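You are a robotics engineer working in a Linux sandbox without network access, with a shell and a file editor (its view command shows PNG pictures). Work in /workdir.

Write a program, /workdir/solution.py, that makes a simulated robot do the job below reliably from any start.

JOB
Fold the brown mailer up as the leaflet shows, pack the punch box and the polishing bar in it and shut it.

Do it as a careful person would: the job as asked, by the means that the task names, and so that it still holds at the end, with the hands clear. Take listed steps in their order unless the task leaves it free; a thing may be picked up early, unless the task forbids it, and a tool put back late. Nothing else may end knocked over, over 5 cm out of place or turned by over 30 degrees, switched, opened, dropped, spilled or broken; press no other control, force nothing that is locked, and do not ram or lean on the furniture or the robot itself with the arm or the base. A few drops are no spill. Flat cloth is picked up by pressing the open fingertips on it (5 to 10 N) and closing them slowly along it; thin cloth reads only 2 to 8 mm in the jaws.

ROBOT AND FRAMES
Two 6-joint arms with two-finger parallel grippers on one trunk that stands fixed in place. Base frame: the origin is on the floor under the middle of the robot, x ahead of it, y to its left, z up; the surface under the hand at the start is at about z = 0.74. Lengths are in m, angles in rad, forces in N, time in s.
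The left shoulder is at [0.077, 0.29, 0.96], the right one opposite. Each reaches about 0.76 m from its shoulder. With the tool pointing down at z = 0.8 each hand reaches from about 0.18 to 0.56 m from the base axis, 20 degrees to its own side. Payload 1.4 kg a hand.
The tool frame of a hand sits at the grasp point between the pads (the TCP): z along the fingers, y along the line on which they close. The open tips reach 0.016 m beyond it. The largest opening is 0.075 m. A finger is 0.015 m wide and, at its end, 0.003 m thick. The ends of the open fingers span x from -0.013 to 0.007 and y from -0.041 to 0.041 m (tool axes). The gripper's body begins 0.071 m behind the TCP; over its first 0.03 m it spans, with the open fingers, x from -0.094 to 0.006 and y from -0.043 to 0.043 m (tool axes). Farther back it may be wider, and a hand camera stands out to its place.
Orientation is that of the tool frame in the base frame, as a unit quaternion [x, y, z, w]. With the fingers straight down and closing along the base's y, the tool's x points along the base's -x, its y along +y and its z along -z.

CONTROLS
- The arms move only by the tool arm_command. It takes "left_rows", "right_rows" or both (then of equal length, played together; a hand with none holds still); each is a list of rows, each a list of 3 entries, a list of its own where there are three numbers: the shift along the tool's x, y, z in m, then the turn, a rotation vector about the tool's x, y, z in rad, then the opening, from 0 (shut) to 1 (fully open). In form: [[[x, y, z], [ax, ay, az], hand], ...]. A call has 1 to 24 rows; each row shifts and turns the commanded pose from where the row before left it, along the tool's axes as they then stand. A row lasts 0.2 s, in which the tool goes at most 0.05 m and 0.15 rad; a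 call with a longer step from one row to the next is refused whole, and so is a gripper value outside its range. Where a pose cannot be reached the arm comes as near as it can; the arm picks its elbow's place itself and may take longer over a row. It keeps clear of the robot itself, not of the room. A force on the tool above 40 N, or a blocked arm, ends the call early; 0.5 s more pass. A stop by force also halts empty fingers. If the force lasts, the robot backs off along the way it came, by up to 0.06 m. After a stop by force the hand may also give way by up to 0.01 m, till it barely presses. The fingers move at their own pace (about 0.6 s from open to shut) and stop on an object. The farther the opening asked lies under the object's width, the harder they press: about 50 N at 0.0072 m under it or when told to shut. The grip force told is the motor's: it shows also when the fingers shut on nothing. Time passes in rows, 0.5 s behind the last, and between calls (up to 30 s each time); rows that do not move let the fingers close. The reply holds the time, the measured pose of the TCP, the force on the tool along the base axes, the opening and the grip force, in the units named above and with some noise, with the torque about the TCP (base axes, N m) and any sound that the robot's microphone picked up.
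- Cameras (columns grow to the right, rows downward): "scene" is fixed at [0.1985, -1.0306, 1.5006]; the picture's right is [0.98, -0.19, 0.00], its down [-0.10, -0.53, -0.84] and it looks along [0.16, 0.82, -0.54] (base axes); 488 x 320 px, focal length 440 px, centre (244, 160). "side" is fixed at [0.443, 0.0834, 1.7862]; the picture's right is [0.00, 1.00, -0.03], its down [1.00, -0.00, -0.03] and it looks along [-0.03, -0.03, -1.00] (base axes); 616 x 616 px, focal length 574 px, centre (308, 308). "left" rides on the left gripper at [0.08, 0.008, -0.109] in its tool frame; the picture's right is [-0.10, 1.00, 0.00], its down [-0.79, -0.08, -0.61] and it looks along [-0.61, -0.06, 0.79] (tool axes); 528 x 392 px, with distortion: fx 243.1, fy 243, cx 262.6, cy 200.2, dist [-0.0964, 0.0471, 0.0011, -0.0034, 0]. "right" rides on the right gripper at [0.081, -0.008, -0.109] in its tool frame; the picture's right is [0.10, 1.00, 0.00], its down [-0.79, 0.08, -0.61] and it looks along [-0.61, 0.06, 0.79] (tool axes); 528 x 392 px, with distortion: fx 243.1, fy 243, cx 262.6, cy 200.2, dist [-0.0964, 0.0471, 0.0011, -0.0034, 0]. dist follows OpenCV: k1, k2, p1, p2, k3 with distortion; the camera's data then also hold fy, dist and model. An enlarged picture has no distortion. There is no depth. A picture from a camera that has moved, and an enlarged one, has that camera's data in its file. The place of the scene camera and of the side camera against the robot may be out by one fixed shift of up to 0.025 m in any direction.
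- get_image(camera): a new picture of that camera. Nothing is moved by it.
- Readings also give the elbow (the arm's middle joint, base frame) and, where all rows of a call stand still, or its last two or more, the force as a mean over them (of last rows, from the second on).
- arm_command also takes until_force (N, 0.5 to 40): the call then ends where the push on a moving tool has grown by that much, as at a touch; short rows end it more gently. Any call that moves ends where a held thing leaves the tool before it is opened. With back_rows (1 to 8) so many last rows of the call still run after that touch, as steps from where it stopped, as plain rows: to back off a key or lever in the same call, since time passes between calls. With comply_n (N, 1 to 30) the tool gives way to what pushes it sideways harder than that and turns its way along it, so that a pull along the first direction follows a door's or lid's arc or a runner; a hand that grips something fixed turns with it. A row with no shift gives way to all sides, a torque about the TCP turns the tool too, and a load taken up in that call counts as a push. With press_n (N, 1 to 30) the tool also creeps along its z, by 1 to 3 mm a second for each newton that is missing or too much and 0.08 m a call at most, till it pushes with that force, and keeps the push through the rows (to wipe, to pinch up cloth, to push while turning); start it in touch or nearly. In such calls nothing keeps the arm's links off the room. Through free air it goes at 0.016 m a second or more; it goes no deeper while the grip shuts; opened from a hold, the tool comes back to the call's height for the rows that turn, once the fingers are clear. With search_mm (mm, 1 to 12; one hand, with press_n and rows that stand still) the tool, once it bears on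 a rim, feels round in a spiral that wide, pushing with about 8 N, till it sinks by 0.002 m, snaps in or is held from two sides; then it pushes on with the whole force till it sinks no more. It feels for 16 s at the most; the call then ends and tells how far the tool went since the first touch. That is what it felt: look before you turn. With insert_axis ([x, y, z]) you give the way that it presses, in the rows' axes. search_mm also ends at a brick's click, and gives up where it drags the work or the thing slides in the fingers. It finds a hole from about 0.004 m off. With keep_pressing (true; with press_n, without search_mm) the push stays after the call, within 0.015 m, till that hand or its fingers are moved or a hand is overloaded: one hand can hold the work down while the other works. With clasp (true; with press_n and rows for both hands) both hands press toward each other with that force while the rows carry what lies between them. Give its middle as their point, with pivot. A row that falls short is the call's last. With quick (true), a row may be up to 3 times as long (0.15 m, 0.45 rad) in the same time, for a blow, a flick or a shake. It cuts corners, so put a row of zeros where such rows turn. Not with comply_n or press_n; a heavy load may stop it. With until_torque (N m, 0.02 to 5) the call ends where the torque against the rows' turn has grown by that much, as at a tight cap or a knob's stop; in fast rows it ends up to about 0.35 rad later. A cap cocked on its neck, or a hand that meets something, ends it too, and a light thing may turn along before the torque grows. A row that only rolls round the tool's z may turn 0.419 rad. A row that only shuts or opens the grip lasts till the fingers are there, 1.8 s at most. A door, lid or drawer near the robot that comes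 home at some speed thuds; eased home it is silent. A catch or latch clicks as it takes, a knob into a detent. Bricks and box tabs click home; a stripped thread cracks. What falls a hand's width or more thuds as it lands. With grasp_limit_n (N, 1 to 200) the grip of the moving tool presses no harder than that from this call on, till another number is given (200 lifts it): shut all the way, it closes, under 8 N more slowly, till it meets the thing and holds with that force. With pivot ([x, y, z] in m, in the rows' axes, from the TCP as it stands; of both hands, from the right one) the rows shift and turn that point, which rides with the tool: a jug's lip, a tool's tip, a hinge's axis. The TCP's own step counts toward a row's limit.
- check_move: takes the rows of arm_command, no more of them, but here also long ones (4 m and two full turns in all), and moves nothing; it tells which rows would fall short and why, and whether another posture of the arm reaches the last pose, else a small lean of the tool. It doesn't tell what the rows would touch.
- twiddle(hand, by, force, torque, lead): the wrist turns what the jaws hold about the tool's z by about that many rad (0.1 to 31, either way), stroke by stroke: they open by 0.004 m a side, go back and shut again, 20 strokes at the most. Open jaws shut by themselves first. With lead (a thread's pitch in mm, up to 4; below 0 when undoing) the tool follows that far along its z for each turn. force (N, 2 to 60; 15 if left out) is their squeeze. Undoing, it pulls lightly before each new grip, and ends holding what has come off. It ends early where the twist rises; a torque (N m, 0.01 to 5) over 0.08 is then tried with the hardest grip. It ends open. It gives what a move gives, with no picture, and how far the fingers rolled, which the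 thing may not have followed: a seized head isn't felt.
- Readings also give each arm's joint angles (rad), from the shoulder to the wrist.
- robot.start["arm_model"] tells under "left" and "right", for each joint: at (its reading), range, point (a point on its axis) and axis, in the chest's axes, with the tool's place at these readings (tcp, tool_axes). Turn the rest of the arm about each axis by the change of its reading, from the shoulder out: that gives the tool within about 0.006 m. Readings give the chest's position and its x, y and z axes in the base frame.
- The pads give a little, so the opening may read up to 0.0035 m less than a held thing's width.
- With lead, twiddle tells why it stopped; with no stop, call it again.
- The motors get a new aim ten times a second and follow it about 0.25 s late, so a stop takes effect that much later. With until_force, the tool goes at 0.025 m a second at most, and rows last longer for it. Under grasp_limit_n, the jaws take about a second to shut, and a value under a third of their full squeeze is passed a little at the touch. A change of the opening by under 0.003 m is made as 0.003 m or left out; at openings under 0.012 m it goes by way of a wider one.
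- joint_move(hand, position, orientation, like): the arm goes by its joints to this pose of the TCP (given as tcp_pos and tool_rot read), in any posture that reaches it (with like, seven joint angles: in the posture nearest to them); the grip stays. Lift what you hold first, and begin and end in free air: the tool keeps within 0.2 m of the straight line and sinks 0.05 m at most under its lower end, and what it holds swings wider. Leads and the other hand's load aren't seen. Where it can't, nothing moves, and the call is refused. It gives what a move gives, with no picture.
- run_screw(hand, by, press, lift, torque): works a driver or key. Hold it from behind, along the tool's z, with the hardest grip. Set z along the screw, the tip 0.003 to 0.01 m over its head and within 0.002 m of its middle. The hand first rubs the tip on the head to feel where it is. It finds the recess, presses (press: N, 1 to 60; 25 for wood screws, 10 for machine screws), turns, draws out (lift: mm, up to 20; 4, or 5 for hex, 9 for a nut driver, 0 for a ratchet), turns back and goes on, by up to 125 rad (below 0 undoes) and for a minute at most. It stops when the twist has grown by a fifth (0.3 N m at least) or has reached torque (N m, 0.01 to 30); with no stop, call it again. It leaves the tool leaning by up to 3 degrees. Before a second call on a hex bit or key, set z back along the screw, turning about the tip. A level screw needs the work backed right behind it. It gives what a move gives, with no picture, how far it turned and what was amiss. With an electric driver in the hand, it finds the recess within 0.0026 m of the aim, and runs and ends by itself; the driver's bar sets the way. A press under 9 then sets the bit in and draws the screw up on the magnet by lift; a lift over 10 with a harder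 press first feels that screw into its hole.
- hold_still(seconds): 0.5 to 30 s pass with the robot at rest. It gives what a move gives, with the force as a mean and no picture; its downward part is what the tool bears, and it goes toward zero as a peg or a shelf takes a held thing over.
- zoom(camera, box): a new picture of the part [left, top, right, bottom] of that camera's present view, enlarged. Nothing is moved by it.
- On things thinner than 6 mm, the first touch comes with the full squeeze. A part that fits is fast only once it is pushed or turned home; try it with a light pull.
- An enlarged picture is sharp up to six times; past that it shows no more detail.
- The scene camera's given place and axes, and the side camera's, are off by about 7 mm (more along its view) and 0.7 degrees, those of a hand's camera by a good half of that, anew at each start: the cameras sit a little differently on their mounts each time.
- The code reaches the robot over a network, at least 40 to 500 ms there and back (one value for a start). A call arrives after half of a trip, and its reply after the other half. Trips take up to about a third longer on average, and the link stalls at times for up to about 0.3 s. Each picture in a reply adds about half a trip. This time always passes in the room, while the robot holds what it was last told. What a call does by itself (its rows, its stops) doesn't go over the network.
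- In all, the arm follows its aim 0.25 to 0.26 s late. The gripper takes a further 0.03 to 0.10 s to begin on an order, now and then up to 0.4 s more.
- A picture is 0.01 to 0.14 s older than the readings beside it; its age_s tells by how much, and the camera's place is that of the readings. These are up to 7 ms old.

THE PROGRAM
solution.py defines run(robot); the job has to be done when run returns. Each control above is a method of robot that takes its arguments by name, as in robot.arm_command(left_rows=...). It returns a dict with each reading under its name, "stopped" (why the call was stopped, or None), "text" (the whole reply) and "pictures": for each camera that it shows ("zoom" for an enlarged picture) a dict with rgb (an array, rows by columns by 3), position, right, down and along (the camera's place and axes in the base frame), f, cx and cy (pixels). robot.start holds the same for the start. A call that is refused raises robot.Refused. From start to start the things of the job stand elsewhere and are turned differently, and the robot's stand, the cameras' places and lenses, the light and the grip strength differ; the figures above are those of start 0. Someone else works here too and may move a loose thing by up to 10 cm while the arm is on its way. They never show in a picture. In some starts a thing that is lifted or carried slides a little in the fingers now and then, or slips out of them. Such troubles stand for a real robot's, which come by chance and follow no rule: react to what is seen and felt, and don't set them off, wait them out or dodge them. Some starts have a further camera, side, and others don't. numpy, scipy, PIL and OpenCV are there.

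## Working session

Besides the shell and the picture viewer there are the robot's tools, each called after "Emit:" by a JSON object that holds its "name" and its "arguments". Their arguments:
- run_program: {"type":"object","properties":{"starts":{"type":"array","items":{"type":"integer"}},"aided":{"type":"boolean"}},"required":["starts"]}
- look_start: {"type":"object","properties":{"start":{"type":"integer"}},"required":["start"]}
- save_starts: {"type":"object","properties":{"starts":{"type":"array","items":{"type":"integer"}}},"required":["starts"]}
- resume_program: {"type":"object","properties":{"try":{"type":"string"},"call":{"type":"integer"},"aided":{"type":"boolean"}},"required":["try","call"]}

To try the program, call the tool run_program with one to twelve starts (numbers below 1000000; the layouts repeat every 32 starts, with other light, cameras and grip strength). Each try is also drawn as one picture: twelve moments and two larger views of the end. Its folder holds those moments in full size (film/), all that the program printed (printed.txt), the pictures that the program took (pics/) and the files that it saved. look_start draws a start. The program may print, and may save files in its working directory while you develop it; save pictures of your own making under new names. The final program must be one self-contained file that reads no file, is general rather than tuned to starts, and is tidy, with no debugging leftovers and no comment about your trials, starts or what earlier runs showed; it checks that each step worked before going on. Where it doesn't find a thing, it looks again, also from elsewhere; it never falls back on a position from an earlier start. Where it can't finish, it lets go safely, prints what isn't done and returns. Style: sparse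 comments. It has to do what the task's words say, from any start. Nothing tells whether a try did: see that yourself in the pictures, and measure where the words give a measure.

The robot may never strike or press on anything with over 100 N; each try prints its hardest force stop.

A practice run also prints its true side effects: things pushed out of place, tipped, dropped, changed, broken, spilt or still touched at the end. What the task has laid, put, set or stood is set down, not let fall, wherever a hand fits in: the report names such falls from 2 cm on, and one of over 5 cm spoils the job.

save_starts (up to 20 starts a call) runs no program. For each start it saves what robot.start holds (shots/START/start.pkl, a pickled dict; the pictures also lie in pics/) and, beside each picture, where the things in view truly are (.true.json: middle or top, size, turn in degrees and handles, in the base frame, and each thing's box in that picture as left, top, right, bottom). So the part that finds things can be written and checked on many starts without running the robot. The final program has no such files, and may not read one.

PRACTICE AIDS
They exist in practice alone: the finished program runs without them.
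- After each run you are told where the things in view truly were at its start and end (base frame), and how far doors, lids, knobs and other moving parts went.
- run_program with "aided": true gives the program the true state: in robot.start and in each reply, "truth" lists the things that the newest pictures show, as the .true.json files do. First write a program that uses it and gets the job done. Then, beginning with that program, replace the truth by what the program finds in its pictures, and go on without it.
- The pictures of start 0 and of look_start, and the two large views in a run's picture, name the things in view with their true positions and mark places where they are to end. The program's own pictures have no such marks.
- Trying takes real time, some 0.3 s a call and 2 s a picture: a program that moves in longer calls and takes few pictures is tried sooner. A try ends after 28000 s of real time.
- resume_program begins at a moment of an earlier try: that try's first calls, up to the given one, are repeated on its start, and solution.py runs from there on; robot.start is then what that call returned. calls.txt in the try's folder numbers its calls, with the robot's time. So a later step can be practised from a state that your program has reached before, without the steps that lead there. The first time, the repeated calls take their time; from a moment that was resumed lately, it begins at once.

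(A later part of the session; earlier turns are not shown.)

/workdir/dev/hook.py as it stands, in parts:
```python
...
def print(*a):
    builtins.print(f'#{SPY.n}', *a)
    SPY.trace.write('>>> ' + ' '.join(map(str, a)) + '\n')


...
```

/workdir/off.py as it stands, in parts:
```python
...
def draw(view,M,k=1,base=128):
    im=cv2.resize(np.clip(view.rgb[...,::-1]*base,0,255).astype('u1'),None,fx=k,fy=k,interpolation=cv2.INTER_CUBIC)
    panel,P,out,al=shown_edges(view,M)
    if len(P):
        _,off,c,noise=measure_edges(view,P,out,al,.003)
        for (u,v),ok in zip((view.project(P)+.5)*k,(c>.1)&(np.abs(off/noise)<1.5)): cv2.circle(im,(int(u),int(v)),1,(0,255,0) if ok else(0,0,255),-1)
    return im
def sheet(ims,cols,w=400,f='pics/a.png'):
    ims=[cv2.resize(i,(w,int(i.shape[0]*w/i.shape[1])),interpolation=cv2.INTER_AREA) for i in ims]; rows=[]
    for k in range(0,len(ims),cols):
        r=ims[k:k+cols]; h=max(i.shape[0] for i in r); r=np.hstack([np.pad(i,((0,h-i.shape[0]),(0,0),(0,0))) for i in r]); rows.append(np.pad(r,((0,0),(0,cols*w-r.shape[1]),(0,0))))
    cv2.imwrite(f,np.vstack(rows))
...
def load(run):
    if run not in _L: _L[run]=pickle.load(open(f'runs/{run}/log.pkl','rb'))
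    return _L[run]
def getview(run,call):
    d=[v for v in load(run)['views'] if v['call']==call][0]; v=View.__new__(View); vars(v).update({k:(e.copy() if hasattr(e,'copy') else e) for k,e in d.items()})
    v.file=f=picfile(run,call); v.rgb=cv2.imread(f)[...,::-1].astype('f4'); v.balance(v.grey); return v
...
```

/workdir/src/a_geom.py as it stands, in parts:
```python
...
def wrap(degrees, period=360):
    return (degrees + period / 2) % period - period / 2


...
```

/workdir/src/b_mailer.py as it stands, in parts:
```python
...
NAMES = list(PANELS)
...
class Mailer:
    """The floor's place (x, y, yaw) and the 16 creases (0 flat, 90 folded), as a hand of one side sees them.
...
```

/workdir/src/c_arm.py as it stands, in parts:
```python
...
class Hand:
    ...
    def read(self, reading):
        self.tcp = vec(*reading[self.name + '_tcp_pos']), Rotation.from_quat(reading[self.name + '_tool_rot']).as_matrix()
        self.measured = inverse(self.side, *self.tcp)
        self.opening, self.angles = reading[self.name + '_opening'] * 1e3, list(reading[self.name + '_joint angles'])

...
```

```bash
cd /workdir && cat off.py dev/hook.py mk.py tr.py
```

```text
import glob,pickle,time,sys
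for f in sorted(glob.glob('src/[a-g]*.py')): exec(compile(open(f).read(),f,'exec'))
np.set_printoptions(precision=2,suppress=True,linewidth=220)
def truepose(T):
    T={t['name']:t for t in T}; m=T['brown mailer']; src=[(0,0)];dst=[m['centre'][:2]]
    ref={'back wall':(0,77.2),'front wall':(0,-76.8),'lid':(0,152.4),'tuck flap':(0,224)}
    for n,s in(('left',-1),('right',1)):
        for k,v in{'back ear':(95.5,75.5),'front ear':(95.5,-75.5),'inner wall':(172.9,0),'outer wall':(108,0),'wall top':(140.8,0),'lid wing':(88.3,152.3)}.items(): ref[n+' '+k]=(s*v[0],v[1])
    for k,v in ref.items():
        if 'brown mailer '+k in T: src.append(vec(*v)/1e3); dst.append(T['brown mailer '+k]['centre'][:2])
    src=np.array(src);dst=np.array(dst)
    return least_squares(lambda x:np.r_[((src@about(UP,x[2])[:2,:2].T+x[:2])-dst).ravel(),.0004*(x[2]-m['yaw'])],[*m['centre'][:2],m['yaw']]).x
def draw(view,M,k=1,base=128):
    im=cv2.resize(np.clip(view.rgb[...,::-1]*base,0,255).astype('u1'),None,fx=k,fy=k,interpolation=cv2.INTER_CUBIC)
    panel,P,out,al=shown_edges(view,M)
    if len(P):
        _,off,c,noise=measure_edges(view,P,out,al,.003)
        for (u,v),ok in zip((view.project(P)+.5)*k,(c>.1)&(np.abs(off/noise)<1.5)): cv2.circle(im,(int(u),int(v)),1,(0,255,0) if ok else(0,0,255),-1)
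    return im
def sheet(ims,cols,w=400,f='pics/a.png'):
    ims=[cv2.resize(i,(w,int(i.shape[0]*w/i.shape[1])),interpolation=cv2.INTER_AREA) for i in ims]; rows=[]
    for k in range(0,len(ims),cols):
        r=ims[k:k+cols]; h=max(i.shape[0] for i in r); r=np.hstack([np.pad(i,((0,h-i.shape[0]),(0,0),(0,0))) for i in r]); rows.append(np.pad(r,((0,0),(0,cols*w-r.shape[1]),(0,0))))
    cv2.imwrite(f,np.vstack(rows))
class Replay:
    def __init__(s,L): s.start=L['start']
    def get_image(s,camera): return dict(pictures=s.e['pics'])
    zoom=lambda s,camera,box:dict(pictures=s.e['pics'])
def replay(r,e):
    r.robot.e=e
    for h in r.hands: h.measured,h.opening=e['q'][h.name]
    c=e['a']['camera']; e['pics'][c]=e['pics'].get('zoom',e['pics'].get(c)); return r.picture(c)
_L={}
def load(run):
    if run not in _L: _L[run]=pickle.load(open(f'runs/{run}/log.pkl','rb'))
    return _L[run]
def getview(run,call):
    d=[v for v in load(run)['views'] if v['call']==call][0]; v=View.__new__(View); vars(v).update({k:(e.copy() if hasattr(e,'copy') else e) for k,e in d.items()})
    v.file=f=picfile(run,call); v.rgb=cv2.imread(f)[...,::-1].astype('f4'); v.balance(v.grey); return v
def picfile(run,call):
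    V=[v['call'] for v in load(run)['views']]; return sorted(glob.glob(f'runs/{run}/pics/*.png'),key=lambda f:int(f.split('/')[-1].split('_')[0]))[-len(V):][V.index(call)]
def outline(im,view,box,col=(0,0,255),k=1):
    axes,mid,half=box; C=np.array(list(itertools.product((-1,1),repeat=3))); P=(view.project(mid+(C*half)@axes.T)+.5)*k
    for i in range(8):
        for j in range(i):
            if (C[i]!=C[j]).sum()==1: cv2.line(im,tuple(P[i].astype(int)),tuple(P[j].astype(int)),col,1)
    return im


# ================================================================ development hook
import base64, pickle, traceback, time, builtins
np.set_printoptions(precision=1, suppress=True, linewidth=250)
LONG = {'front': 'front wall', 'back': 'back wall', 'lid': 'lid', 'tuck': 'tuck flap'}
MID = {'front': (0, -76.8), 'back': (0, 77.2), 'lid': (0, 152.4), 'tuck': (0, 224)}
for n_, w_, s_ in (('L', 'left', -1), ('R', 'right', 1)):
    for k_, v_, m_ in (('front_ear', 'front ear', (95.5, -75.5)), ('back_ear', 'back ear', (95.5, 75.5)), ('outer', 'outer wall', (108, 0)),
                       ('top', 'wall top', (140.8, 0)), ('inner', 'inner wall', (172.9, 0)), ('wing', 'lid wing', (88.3, 152.3))):
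        LONG[k_ + n_] = w_ + ' ' + v_
        MID[k_ + n_] = (s_ * m_[0], m_[1])
LONG = {k: 'brown mailer ' + v for k, v in LONG.items()}
SHORT = {k: k.replace('front_ear', 'fe').replace('back_ear', 'be').replace('outer', 'o').replace('inner', 'i').replace('top', 't').replace('wing', 'w') for k in NAMES}


def true_state(T, fresh=None):
    m = T['brown mailer']
    creases = [T[LONG[k]]['now'] if LONG[k] in T else 0 for k in NAMES[1:]]
    M = Mailer([0, 0, 0, *creases])
    names = [k for k in NAMES[1:] if LONG[k] in (fresh or T)]
    src = np.array([[0, 0]] + [M.at(*MID[k], 0, k)[:2] for k in names])
    dst = np.array([m['centre'][:2]] + [T[LONG[k]]['centre'][:2] for k in names])
    w = np.array([2.] + [1 if abs(M.axes[M.index(k)][2, 2]) > .99 else .3 for k in names])[:, None]
    x = least_squares(lambda x: np.r_[((src @ about(UP, x[2])[:2, :2].T + x[:2] - dst) * w).ravel(), .0015 * (x[2] - m['yaw'])], [*m['centre'][:2], m['yaw']]).x
    return np.r_[x, creases]


def short(state, ref=None, tol=1.5):
    s = f'{state[0] * 1e3:.0f},{state[1] * 1e3:.0f},{state[2]:.1f}'
    return s + ''.join(f' {SHORT[k]}={v:.0f}' for i, (k, v) in enumerate(zip(NAMES[1:], state[3:])) if abs(v - (0 if ref is None else ref[3 + i])) > tol)


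class Spy:
    def __init__(s, robot):
        s.robot, s.start, s.n, s.T, s.fresh, s.job = robot, robot.start, 0, {}, {}, None
        s.trace, s.last, s.frame, s.t = open('trace.txt', 'w'), np.zeros(19), (ZERO, ZERO), 0
        s.items, s.Refused = {}, robot.Refused
        s.see(robot.start)

    def see(s, r):
        s.t = r.get('time', s.t)
        if r.get('truth'):
            s.fresh = {t['name']: t for t in r['truth']}
            s.T.update(s.fresh)

    def cal(s, pose):
        a, b = s.frame
        turn = b[2] - a[2]
        return vec(*(b[:2] + about(UP, turn)[:2, :2] @ (vec(*pose[:2]) - a[:2])), wrap(pose[2] + turn))

    def state(s):
        if 'brown mailer' not in s.T:
            return None
        st = true_state(s.T, s.fresh)
        st[:3] = s.cal(st[:3])
        return st

    def tilt(s):
        g = lambda ks, sg: next((f"{np.degrees(np.arcsin(s.fresh[LONG[k]]['axis'][2] * e)):.0f}" for k, e in zip(ks, sg) if LONG[k] in s.fresh), '?')
        return f" tilt{s.T['brown mailer']['tilt']}(u{g(('back', 'front', 'lid', 'tuck'), (1, -1, 1, 1))},v{g(('outerL', 'outerR', 'innerL', 'innerR'), (1, -1, 1, -1))})"

    def __getattr__(s, name):
        def call(**a):
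            r = getattr(s.robot, name)(**a)
            s.n += 1
            s.see(r)
            w = '<'.join(f'{f.name}:{f.lineno - OFFSET if f.lineno > OFFSET else ""}' for f in traceback.extract_stack()[::-1]
                         if f.filename == traceback.extract_stack()[-1].filename and f.name not in ('call', 'go', 'achieve', 'work', 'run', '<lambda>', '<listcomp>', '<module>', 'picture', 'look_', 'act'))
            x = f'#{s.n} {s.t:.0f}s {w}'
            if name in ('arm_command', 'hold_still', 'joint_move'):
                st = s.state()
                if st is not None:
                    t = s.T['brown mailer']
                    x += ' | ' + short(st, s.last) + (s.tilt() if t['tilt'] else '')
                    s.last = np.where(np.abs(st - s.last) > 1.5, st, s.last)
                    for k in ITEM_HALF:
                        if k in s.T and np.abs((p := vec(*vec(*s.T[k]['centre']) * 1e3, s.T[k]['yaw'], s.T[k].get('tilt', 0))) - s.items.get(k, 0)).max() > 2.5:
                            s.items[k] = p
                            x += f' {k[:3]}(' + ','.join(f'{e:.0f}' for e in p) + ')'
                M = Mailer(st) if st is not None else s.job.mailer
                for h in s.job.hands:
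                    if h.name + '_rows' in a or h.way.force.any():
                        q = inverse(h.side, vec(*r[h.name + '_tcp_pos']), Rotation.from_quat(r[h.name + '_tool_rot']).as_matrix())
                        tip = h.tool(q)[0]
                        R, o = (M.axes[0], M.origins[0]) if M else (np.eye(3), ZERO)
                        ints = lambda v: ','.join(f'{e:.0f}' for e in v)
                        x += f' |{h.name[0]} {ints((tip - o) @ R * 1e3)} e{ints((tip - h.way.tip) @ R * 1e3)} F{ints(vec(*r[h.name + "_contact_force"]) @ R)} o{r[h.name + "_opening"] * 1e3:.{int(.006 < r[h.name + "_opening"] < .012)}f}' + (f'/{r[h.name + "_finger_force"]:.0f}N' if .006 < r[h.name + "_opening"] < .012 else '')
                if w.startswith(('seat', 'lock')) and st is not None:
                    M = M.of(next(h for h in s.job.hands if h is not s.job.holder))
                    tab = (M.at(204.4, 0, 0, 'inner') - M.origins[0]) @ M.axes[0] * 1e3
                    x += f" tab{abs(tab[0]):.2f},{tab[2]:.2f} o{M['outer']:.1f} t{M['top']:.1f} b{M['back']:.1f}"
                x += ''.join(f' {k}={r[k]}' for k in r if k in ('stopped', 'heard') and r[k] or 'out of reach' in k)
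            else:
                x += ' ' + a.get('camera', '')
            s.trace.write(x + '\n')
            s.trace.flush()
            return r
        return call


def print(*a):
    builtins.print(f'#{SPY.n}', *a)
    SPY.trace.write('>>> ' + ' '.join(map(str, a)) + '\n')


def plain(o):
    if isinstance(o, Way):
        return ('Way', {k: plain(v) for k, v in vars(o).items()})
    if isinstance(o, Mailer):
        return ('Mailer', (o.state, o.side))
    if isinstance(o, Hand):
        return ('Hand', o.name)
    if isinstance(o, View):
        return ('View', {k: v for k, v in vars(o).items() if k not in ('rgb', 'warmth', 'card', 'depth')})
    if isinstance(o, dict):
        return ('dict', [(plain(k), plain(v)) for k, v in o.items()])
    if isinstance(o, (list, tuple)):
        return (type(o).__name__, [plain(v) for v in o])
    return ('is', o)


def rich(p, job):
    kind, v = p
    if kind == 'Way':
        return Way(**{k: rich(e, job) for k, e in v.items()})
    if kind == 'Mailer':
        return Mailer(*v)
    if kind == 'Hand':
        return getattr(job, v)
    if kind == 'View':
        o = View.__new__(View)
        vars(o).update(v)
        return o
    if kind == 'dict':
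        return {rich(k, job): rich(e, job) for k, e in v}
    if kind in ('list', 'tuple'):
        return dict(list=list, tuple=tuple)[kind](rich(e, job) for e in v)
    return v


real_track = track
LOG = dict(looks=[], states=[], views=[])


def track(views, mailer, worked, *more):
    truth = SPY.state()
    entry = dict(n=SPY.n, calls=[v.call for v in views], prior=mailer.state, side=mailer.side, worked=list(worked), truth=truth, more=more,
                 T=dict(SPY.T), fresh=list(SPY.fresh), frame=SPY.frame)
    LOG['looks'].append(entry)
    t0 = time.process_time()
    found = real_track(views, mailer, worked, *more) if truth is None or CFG.get('real') else None
    entry['found'] = found and found.state
    if truth is not None and not CFG.get('real'):
        found = Mailer(truth, mailer.side)
    note = ''
    if truth is not None and CFG.get('real') and found:
        d = found.state - truth
        d[2] = wrap(d[2])
        note = ' ERR ' + short(d, tol=3.5)
    x = f'look {short(found.state, mailer.state, 2.5) if found else None}{note} ({time.process_time() - t0:.1f}s)'
    print(x) if CFG.get('looks', 1) else SPY.trace.write(x + '\n')
    return found


class Dev(Job):
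    def picture(s, camera, points=None):
        v = Job.picture(s, camera, points)
        v.call = SPY.n
        LOG['views'].append(dict(plain(v)[1], grey=s.greys.get(camera, np.full(3, 128, 'f4')), q=[h.measured for h in s.hands]))
        return v

    def survey(s):
        Job.survey(s)
        x = ''
        if SPY.T:
            SPY.fresh = SPY.T
            SPY.frame = true_state(SPY.T)[:3], s.mailer.pose.copy()
            x = f' true {short(SPY.frame[0])}' + ''.join(f' {k[:3]} err {(p - SPY.cal((*SPY.T[k]["centre"][:2], SPY.T[k]["yaw"]))) * (1e3, 1e3, 1)}' for k, p in s.items.items() if k in SPY.T)
        print(f'survey {short(s.mailer.state)} edge {s.edge:.3f} widths', *[f'{w:.3f}' for w in s.widths.values()], s.fixed, x)

    def stages(s):
        return list(Job.stages(s))

    def achieve(s, goal, *a):
        k = s.count = s.count + 1
        if k < CFG.get('first', 0):
            return True
        if k >= CFG.get('last', 99):
            raise KeyboardInterrupt
        skip = ('robot', 'random', 'hands', 'left', 'right', 'views', 'count')
        LOG['states'].append(dict(stage=k, n=SPY.n, frame=SPY.frame, T=dict(SPY.T), hands=[plain(dict(vars(h))) for h in s.hands],
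                                  job=plain({k: v for k, v in vars(s).items() if k not in skip})))
        tries = iter(range(CFG.get('tries', 9)))

        def act():
            if next(tries, None) is None:
                raise KeyboardInterrupt
            a[0]()

        ok = Job.achieve(s, goal, act, *a[1:])
        print(f'{SPY.t:.0f}s stage {k} {goal}:', 'ok' if ok else 'FAILED')
        return ok


def run(robot):
    global SPY
    SPY = Spy(robot)
    if 'resume' in CFG:
        state = pickle.loads(base64.b64decode(CFG['resume']))
        SPY.start = dict(robot.start, pictures={})
        SPY.n, SPY.frame, SPY.T, CFG['first'] = state['n'], state['frame'], {**state['T'], **SPY.T} if CFG.get('aided', 1) else {}, state['stage']
    job = SPY.job = Dev(SPY)
    job.count = -1
    if 'resume' in CFG:
        vars(job).update(rich(state['job'], job))
        for h, d in zip(job.hands, state['hands']):
            vars(h).update(rich(d, job))
    if CFG.get('noside'):
        job.lenses.pop('side', None)
        job.fixed = [c for c in job.fixed if c != 'side']
    try:
        job.work()
    except KeyboardInterrupt:
        pass
    except Exception:
        print(traceback.format_exc()[-900:])
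    finally:
        pickle.dump(LOG, open('log.pkl', 'wb'))
"""mk.py [final] [key=value ...] [from=run:stage]  -> solution.py"""
import sys,glob,pickle,base64
src=''.join(open(f).read() for f in sorted(glob.glob('/workdir/src/[a-g]*.py'))).rstrip()+'\n'
if sys.argv[1:]==['final']: open('/workdir/solution.py','w').write(src); sys.exit()
cfg={}
for a in sys.argv[1:]:
    k,v=a.split('=')
    if k=='from':
        run,stage=v.split(':'); d,=glob.glob(f'/workdir/runs/{run}*' if '_' not in run else f'/workdir/runs/{run}')
        st=[s for s in pickle.load(open(d+'/log.pkl','rb'))['states'] if s['stage']==int(stage)][0]
        cfg['resume']=base64.b64encode(pickle.dumps(st)).decode(); print('resume',d.split('/')[-1],'call',st['n'])
    else: cfg[k]=eval(v)
off=src[:src.index('# ---------------------------------------------------------------- the job')].count('\n')
open('/workdir/solution.py','w').write(src+f'\nOFFSET = {off}\nCFG = {cfg!r}\n'+open('/workdir/dev/hook.py').read())
"""tr.py run from to [all]"""
import sys,re
run,a,b=sys.argv[1],int(sys.argv[2]),int(sys.argv[3]); n=0
for l in open(f'/workdir/runs/{run}/trace.txt'):
    l=l.rstrip(); m=re.match(r'#(\d+) (\d+)s (\S*) ?(.*)',l)
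    if m:
        n=int(m[1])
        if not a<=n<=b or (m[4] in('left','right','scene','side') or m[3].startswith(('visit','retire')) and '=' not in m[4] and '(' not in m[4]) and len(sys.argv)<5: continue
        w=[x for x in m[3].split('<') if not x.endswith(':')] or [m[3].split(':')[0]]
        print(n,'<'.join(w[:2]),m[4].replace('-0,','0,').replace(',-0 ',',0 ').replace('| ','',1).replace('; the commanded pose is now the measured one','')[:230])
    elif a<=n<=b: print(l[:150])
```

```bash
cd /workdir && cat > lk.py <<'E'
exec(open('off.py').read())
SHORT = {k: k.replace('front_ear', 'fe').replace('back_ear', 'be').replace('outer', 'o').replace('inner', 'i').replace('top', 't').replace('wing', 'w') for k in NAMES}
def short(d, tol=3.5):
    return f'{d[0]*1e3:.0f},{d[1]*1e3:.0f},{wrap(d[2]):.1f}'+''.join(f' {SHORT[k]}={v:.0f}' for k,v in zip(NAMES[1:],d[3:]) if abs(v)>tol)
RUNS=sorted(d.split('/')[1] for d in glob.glob('runs/0[6-9]*_start*/log.pkl')+glob.glob('runs/1*_start*/log.pkl') if int(d.split('/')[1][:3])>=63)
def looks(runs=None):
    for run in runs or RUNS:
        for k,e in enumerate(load(run)['looks']):
            if e['truth'] is not None: yield run,k,e
E
python3 - <<'E'
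exec(open('/workdir/lk.py').read())
for run,k,e in looks():
    print(run,k,e['n'],len(e['calls']),','.join(SHORT[w] for w in e['worked']),'|',short(e['truth']-e['prior'],5),'| tilt',e['T']['brown mailer']['tilt'])
E
```

```text
063_start0 0 75 4  | -0,0,0.0 | tilt 0
063_start0 1 83 4  | 32,-8,7.0 | tilt 0
063_start0 2 92 4  | 17,-2,5.1 | tilt 0
063_start0 3 98 4  | 0,0,0.0 | tilt 0
063_start0 4 113 4 lid | -0,-0,-0.0 | tilt 0
063_start0 5 129 4 front,lid | 16,-1,-0.7 | tilt 0
063_start0 6 146 4 back,lid | -8,0,-0.3 | tilt 0
063_start15 0 81 4  | -0,-0,0.0 | tilt 0
063_start15 1 89 4  | -1,-15,11.6 | tilt 0
063_start15 2 98 4  | 20,2,-1.6 | tilt 0
063_start15 3 111 4  | -0,-0,-0.0 | tilt 0
063_start15 4 125 4 lid | 0,-0,0.0 | tilt 0
063_start15 5 141 4 front,lid | 18,0,0.6 | tilt 0
063_start15 6 148 4 back,lid | 0,-0,0.0 | tilt 0
063_start15 7 155 4 back,lid | -0,0,-0.0 | tilt 0
063_start15 8 162 4 back,lid | 0,0,0.0 | tilt 0
063_start15 9 169 4 back,lid | -0,0,0.0 | tilt 0
063_start6 0 138 4  | -0,-0,-0.1 | tilt 0
063_start6 1 147 4  | 6,22,-0.8 | tilt 0
063_start6 2 156 4  | -1,-3,2.2 | tilt 0
063_start6 3 214 4  | 0,-0,-0.0 | tilt 0
063_start6 4 228 4 lid | 0,-0,0.1 | tilt 0
063_start6 5 244 4 front,lid | 16,2,-0.5 | tilt 0
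063_start6 6 261 4 back,lid | -7,1,0.1 | tilt 0
064_start1 0 68 4  | 0,-0,-0.0 | tilt 0
064_start1 1 77 4  | -2,-7,2.1 | tilt 0
064_start1 2 83 4  | 0,0,-0.0 | tilt 0
064_start1 3 97 4 lid | 0,0,0.0 | tilt 0
064_start1 4 106 4 front,lid | 1,6,1.4 | tilt 0
064_start1 5 122 4 front,lid | 7,6,1.2 | tilt 0
064_start1 6 138 4 back,lid | -9,-4,0.1 | tilt 0
064_start1 7 157 4 feL,beL,back | -0,1,0.3 front=-6 back=-7 | tilt 0
064_start1 8 176 4 feR,beR,back | -1,-1,0.2 front=-5 | tilt 0
064_start1 9 185 4  | -5,-4,-0.1 | tilt 1
064_start1 10 205 4 oR,tR,iR | -0,4,0.3 front=9 lid=5 | tilt 3
064_start1 11 214 4  | -4,-2,-0.1 | tilt 0
064_start1 12 222 4  | -3,2,0.1 | tilt 1
064_start1 13 244 4 oL,tL,iL | -6,-2,-0.8 tL=10 iL=-10 | tilt 0
064_start1 14 252 4  | -3,1,0.2 | tilt 0
064_start1 15 265 4 floor | -1,-1,0.3 | tilt 0
064_start1 16 274 4  | -1,-1,0.1 | tilt 0
064_start1 17 283 4  | -3,-3,-0.1 | tilt 0
064_start1 18 296 4 floor | -0,0,-0.0 | tilt 0
064_start1 19 304 4  | -2,0,-0.8 | tilt 0
064_start1 20 319 4 wR | -2,-1,-0.0 | tilt 0
064_start1 21 333 4 tuck | -1,-0,-0.3 | tilt 0
064_start1 22 352 4 wL,lid | -0,1,0.2 | tilt 0
064_start1 23 361 4 lid,tuck | -119,44,58.8 lid=-7 | tilt 0
064_start1 24 372 4 lid,tuck | 11,-42,2.3 | tilt 0
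064_start1 25 383 4 lid,tuck | 26,-4,0.1 | tilt 0
064_start1 26 393 4 lid,tuck | -32,6,-2.0 tuck=10 wL=-6 | tilt 0
064_start12 0 69 4  | 0,-0,-0.0 | tilt 0
064_start12 1 77 4  | 7,-10,-3.4 | tilt 0
064_start12 2 85 4  | -7,-10,1.9 | tilt 0
064_start12 3 94 4  | 5,-6,-2.1 | tilt 0
064_start12 4 103 4  | -2,5,-1.4 | tilt 0
064_start12 5 109 4  | -0,-0,-0.0 | tilt 0
064_start12 6 123 4 lid | 0,-0,-0.0 | tilt 0
064_start12 7 139 4 front,lid | 5,-4,-0.9 | tilt 0
064_start12 8 155 4 back,lid | -0,1,-0.1 | tilt 0
064_start12 9 174 4 feL,beL,back | 1,1,0.2 front=-6 back=-10 | tilt 0
064_start12 10 194 4 feR,beR,back | 1,-2,0.2 | tilt 0
064_start12 11 203 4  | 2,-2,-0.5 | tilt 1
064_start12 12 223 4 oR,tR,iR | -7,2,0.5 front=8 lid=6 feR=-5 | tilt 3
064_start12 13 232 4  | -5,-0,-0.5 | tilt 0
064_start12 14 240 4  | -0,-0,0.2 | tilt 0
064_start12 15 260 4 oL,tL,iL | -53,-21,7.7 lid=65 tR=11 iR=-11 oL=-26 tL=-86 iL=-96 wL=-8 | tilt 76
064_start12 16 282 4 oL,tL,iL | -53,-22,7.9 lid=70 oL=-22 tL=-95 iL=-96 | tilt 80
064_start12 17 304 4 oL,tL,iL | -53,-22,7.6 lid=68 oL=-45 tL=-96 iL=-96 | tilt 79
064_start12 18 326 4 oL,tL,iL | -52,-22,7.8 lid=68 oL=-20 tL=-97 iL=-96 | tilt 79
064_start15 0 68 4  | -0,-0,0.0 | tilt 0
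064_start15 1 76 4  | 16,4,-5.7 | tilt 0
064_start15 2 85 4  | 20,-1,-2.8 | tilt 0
064_start15 3 94 4  | 7,2,-5.2 | tilt 0
064_start15 4 100 4  | -0,-0,-0.0 | tilt 0
064_start15 5 114 4 lid | 0,0,0.0 lid=-10 | tilt 0
064_start15 6 120 4  | 0,-0,-0.0 | tilt 0
064_start15 7 126 4  | -0,-0,0.0 | tilt 0
064_start15 8 140 4 lid | 0,0,0.0 | tilt 0
064_start15 9 157 4 front,lid | 5,6,1.0 | tilt 0
064_start15 10 173 4 back,lid | -6,-0,0.0 | tilt 0
064_start15 11 192 4 feL,beL,back | 3,1,0.4 front=-6 back=-8 | tilt 0
064_start15 12 212 4 feR,beR,back | 1,-1,0.5 | tilt 0
064_start15 13 221 4  | 1,-2,-0.3 | tilt 0
064_start15 14 241 4 oR,tR,iR | -71,-4,4.8 back=-19 lid=43 feR=-7 tR=-43 iR=-26 | tilt 35
064_start15 15 263 4 oR,tR,iR | -87,0,1.8 back=-43 lid=49 feR=7 oR=-72 tR=-41 iR=-26 | tilt 15
064_start15 16 285 4 oR,tR,iR | -104,6,3.9 back=-49 lid=63 beR=-13 oR=-35 tR=-53 iR=-76 | tilt 28
064_start15 17 307 4 oR,tR,iR | -113,4,4.8 back=-51 lid=62 beR=-8 oR=-32 tR=-45 iR=-69 | tilt 26
065_start1 0 68 4  | 0,-0,-0.0 | tilt 0
065_start1 1 77 4  | -3,-7,1.9 | tilt 0
065_start1 2 83 4  | -0,-0,-0.0 | tilt 0
065_start1 3 97 4 lid | -0,0,0.1 | tilt 0
065_start1 4 114 4 front,lid | 6,4,1.1 | tilt 0
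065_start1 5 130 4 back,lid | -3,1,-0.1 | tilt 0
065_start1 6 149 4 feL,beL,back | 1,1,-0.2 front=-5 back=-9 | tilt 0
065_start1 7 168 4 feR,beR,back | 1,-1,0.3 front=-5 | tilt 0
065_start1 8 176 4  | -0,-1,-0.4 | tilt 0
065_start1 9 196 4 oR,tR,iR | -3,4,-0.0 oR=-41 tR=-44 iR=-30 | tilt 0
065_start1 10 219 4 oR,tR,iR | 7,1,0.3 oR=-77 tR=-10 iR=-86 | tilt 0
065_start1 11 242 4 oR,tR,iR | 6,1,-0.2 front=-16 feR=-100 oR=-78 tR=-21 iR=-94 | tilt 0
065_start1 12 265 4 oR,tR,iR | 6,1,-0.3 oR=-78 tR=-22 iR=-94 | tilt 0
065_start12 0 69 4  | 0,-0,-0.0 | tilt 0
065_start12 1 77 4  | 7,-8,-2.9 | tilt 0
065_start12 2 85 4  | -5,-9,0.1 | tilt 0
065_start12 3 94 4  | 4,-6,-2.5 | tilt 0
065_start12 4 100 4  | -0,0,-0.0 | tilt 0
065_start12 5 114 4 lid | 0,0,0.1 | tilt 0
065_start12 6 131 4 front,lid | 8,-0,-0.6 | tilt 0
065_start12 7 147 4 back,lid | -10,-0,-0.1 | tilt 0
065_start12 8 167 4 feL,beL,back | 2,3,-0.3 front=-5 back=-8 | tilt 0
065_start12 9 188 4 feR,beR,back | 1,-0,0.3 | tilt 0
065_start12 10 196 4  | -2,-2,-0.1 | tilt 0
065_start12 11 216 4 oR,tR,iR | 1,1,-0.5 front=8 feR=-6 tR=10 iR=-10 | tilt 0
065_start12 12 225 4  | 1,-1,-0.1 | tilt 0
065_start12 13 233 4  | 1,1,0.2 | tilt 0
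065_start12 14 261 4 oL,tL,iL | 3,-1,0.7 tL=10 iL=-11 | tilt 0
065_start12 15 270 4  | 3,4,1.0 | tilt 0
065_start12 16 321 4 floor | 4,-3,5.0 lid=8 | tilt 0
065_start12 17 328 4 floor | -0,-0,0.0 | tilt 0
065_start12 18 335 4 floor | -0,-0,0.0 | tilt 0
065_start12 19 342 4 floor | 0,0,-0.0 | tilt 0
065_start15 0 68 4  | -0,-0,0.0 | tilt 0
065_start15 1 76 4  | 1,-15,11.6 | tilt 0
065_start15 2 85 4  | 16,1,-2.7 | tilt 0
065_start15 3 91 4  | 0,-0,0.0 | tilt 0
065_start15 4 105 4 lid | 0,0,-0.0 lid=-9 | tilt 0
065_start15 5 111 4  | 0,0,0.0 | tilt 0
065_start15 6 117 4  | 0,0,0.0 | tilt 0
065_start15 7 131 4 lid | -0,0,0.1 | tilt 0
065_start15 8 147 4 front,lid | 6,3,1.1 | tilt 0
065_start15 9 164 4 back,lid | -7,-1,-0.1 | tilt 0
065_start15 10 185 4 feL,beL,back | 4,3,0.2 front=-6 back=-8 | tilt 0
065_start15 11 204 4 feR,beR,back | 4,-1,0.4 front=-5 | tilt 0
065_start15 12 213 4  | 4,-2,-0.2 | tilt 0
065_start15 13 233 4 oR,tR,iR | -111,19,6.1 back=-27 lid=69 feR=-6 oR=-42 tR=-45 iR=-78 wR=-11 | tilt 60
065_start15 14 265 4 oR,tR,iR | -100,16,8.4 back=-28 lid=74 feR=6 oR=-45 tR=-61 iR=-77 wR=-19 | tilt 63
065_start15 15 289 4 oR,tR,iR | -82,21,6.6 back=-11 lid=74 oR=-25 tR=-71 iR=-100 wR=5 | tilt 79
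065_start15 16 313 4 oR,tR,iR | -83,21,6.7 back=-10 lid=74 oR=-24 tR=-72 iR=-97 wR=-6 | tilt 79
066_start1 0 176 4  | 1,-1,-0.2 | tilt 0
066_start1 1 199 4 oR,tR,iR | -75,1,3.5 front=9 lid=52 feR=-5 tR=-12 iR=10 oL=12 | tilt 65
066_start1 2 216 4 oR,tR,iR | -79,14,18.8 lid=36 oL=-5 | tilt 88
067_start1 0 176 4  | 1,-1,-0.7 | tilt 0
067_start1 1 211 4 oR,tR,iR | -6,3,0.4 oR=-38 tR=-41 iR=-29 | tilt 0
067_start1 2 249 4 oR,tR,iR | 3,0,-0.2 oR=-76 tR=-47 iR=-37 | tilt 0
067_start1 3 289 4 oR,tR,iR | 2,2,6.2 back=-13 lid=6 oR=-76 tR=-48 iR=-38 | tilt 0
067_start1 4 298 4  | -11,-2,1.8 | tilt 1
067_start1 5 333 4 oR,tR,iR | -10,3,-2.0 lid=-8 feR=-15 oR=-79 tR=-48 iR=-40 | tilt 0
068_start1 0 176 4  | 2,-2,-0.4 | tilt 0
068_start1 1 212 4 oR,tR,iR | -4,1,0.6 front=9 feR=-5 | tilt 0
068_start1 2 221 4  | -5,-1,0.0 | tilt 0
068_start1 3 229 4  | -4,1,0.4 | tilt 0
068_start1 4 255 4 oL,tL,iL | 6,-3,-0.2 feL=-5 tL=10 iL=-11 | tilt 0
```

```bash
cd /workdir && python3 - <<'E'
exec(open('/workdir/lk.py').read())
ims=[]
for run,k in (('064_start1',8),('064_start1',13),('064_start1',22),('065_start12',11)):
    e=load(run)['looks'][k]
    for c in e['calls']:
        v=getview(run,c); ims.append(draw(v,Mailer(e['truth']),1,base=float(v.grey.mean())))
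        print(v.camera,v.rgb.shape,v.focal)
sheet(ims,4,480)
E
```

```text
left (393, 528, 3) [396.1 396.1]
right (393, 528, 3) [390.3 390.3]
scene (320, 488, 3) [1300.1 1300.1]
side (616, 616, 3) [1460.1 1460.1]
left (393, 528, 3) [378.1 378.1]
right (392, 528, 3) [243.1 243. ]
scene (320, 488, 3) [1580.6 1580.6]
side (616, 616, 3) [2172. 2172.]
left (393, 528, 3) [539.3 539.3]
right (393, 528, 3) [372.3 372.3]
scene (320, 488, 3) [1780.6 1780.6]
side (616, 616, 3) [2646.1 2646.1]
left (392, 528, 3) [243.1 243. ]
right (393, 528, 3) [360.3 360.3]
scene (320, 488, 3) [1125.4 1125.4]
side (616, 616, 3) [1521.1 1521.1]
```

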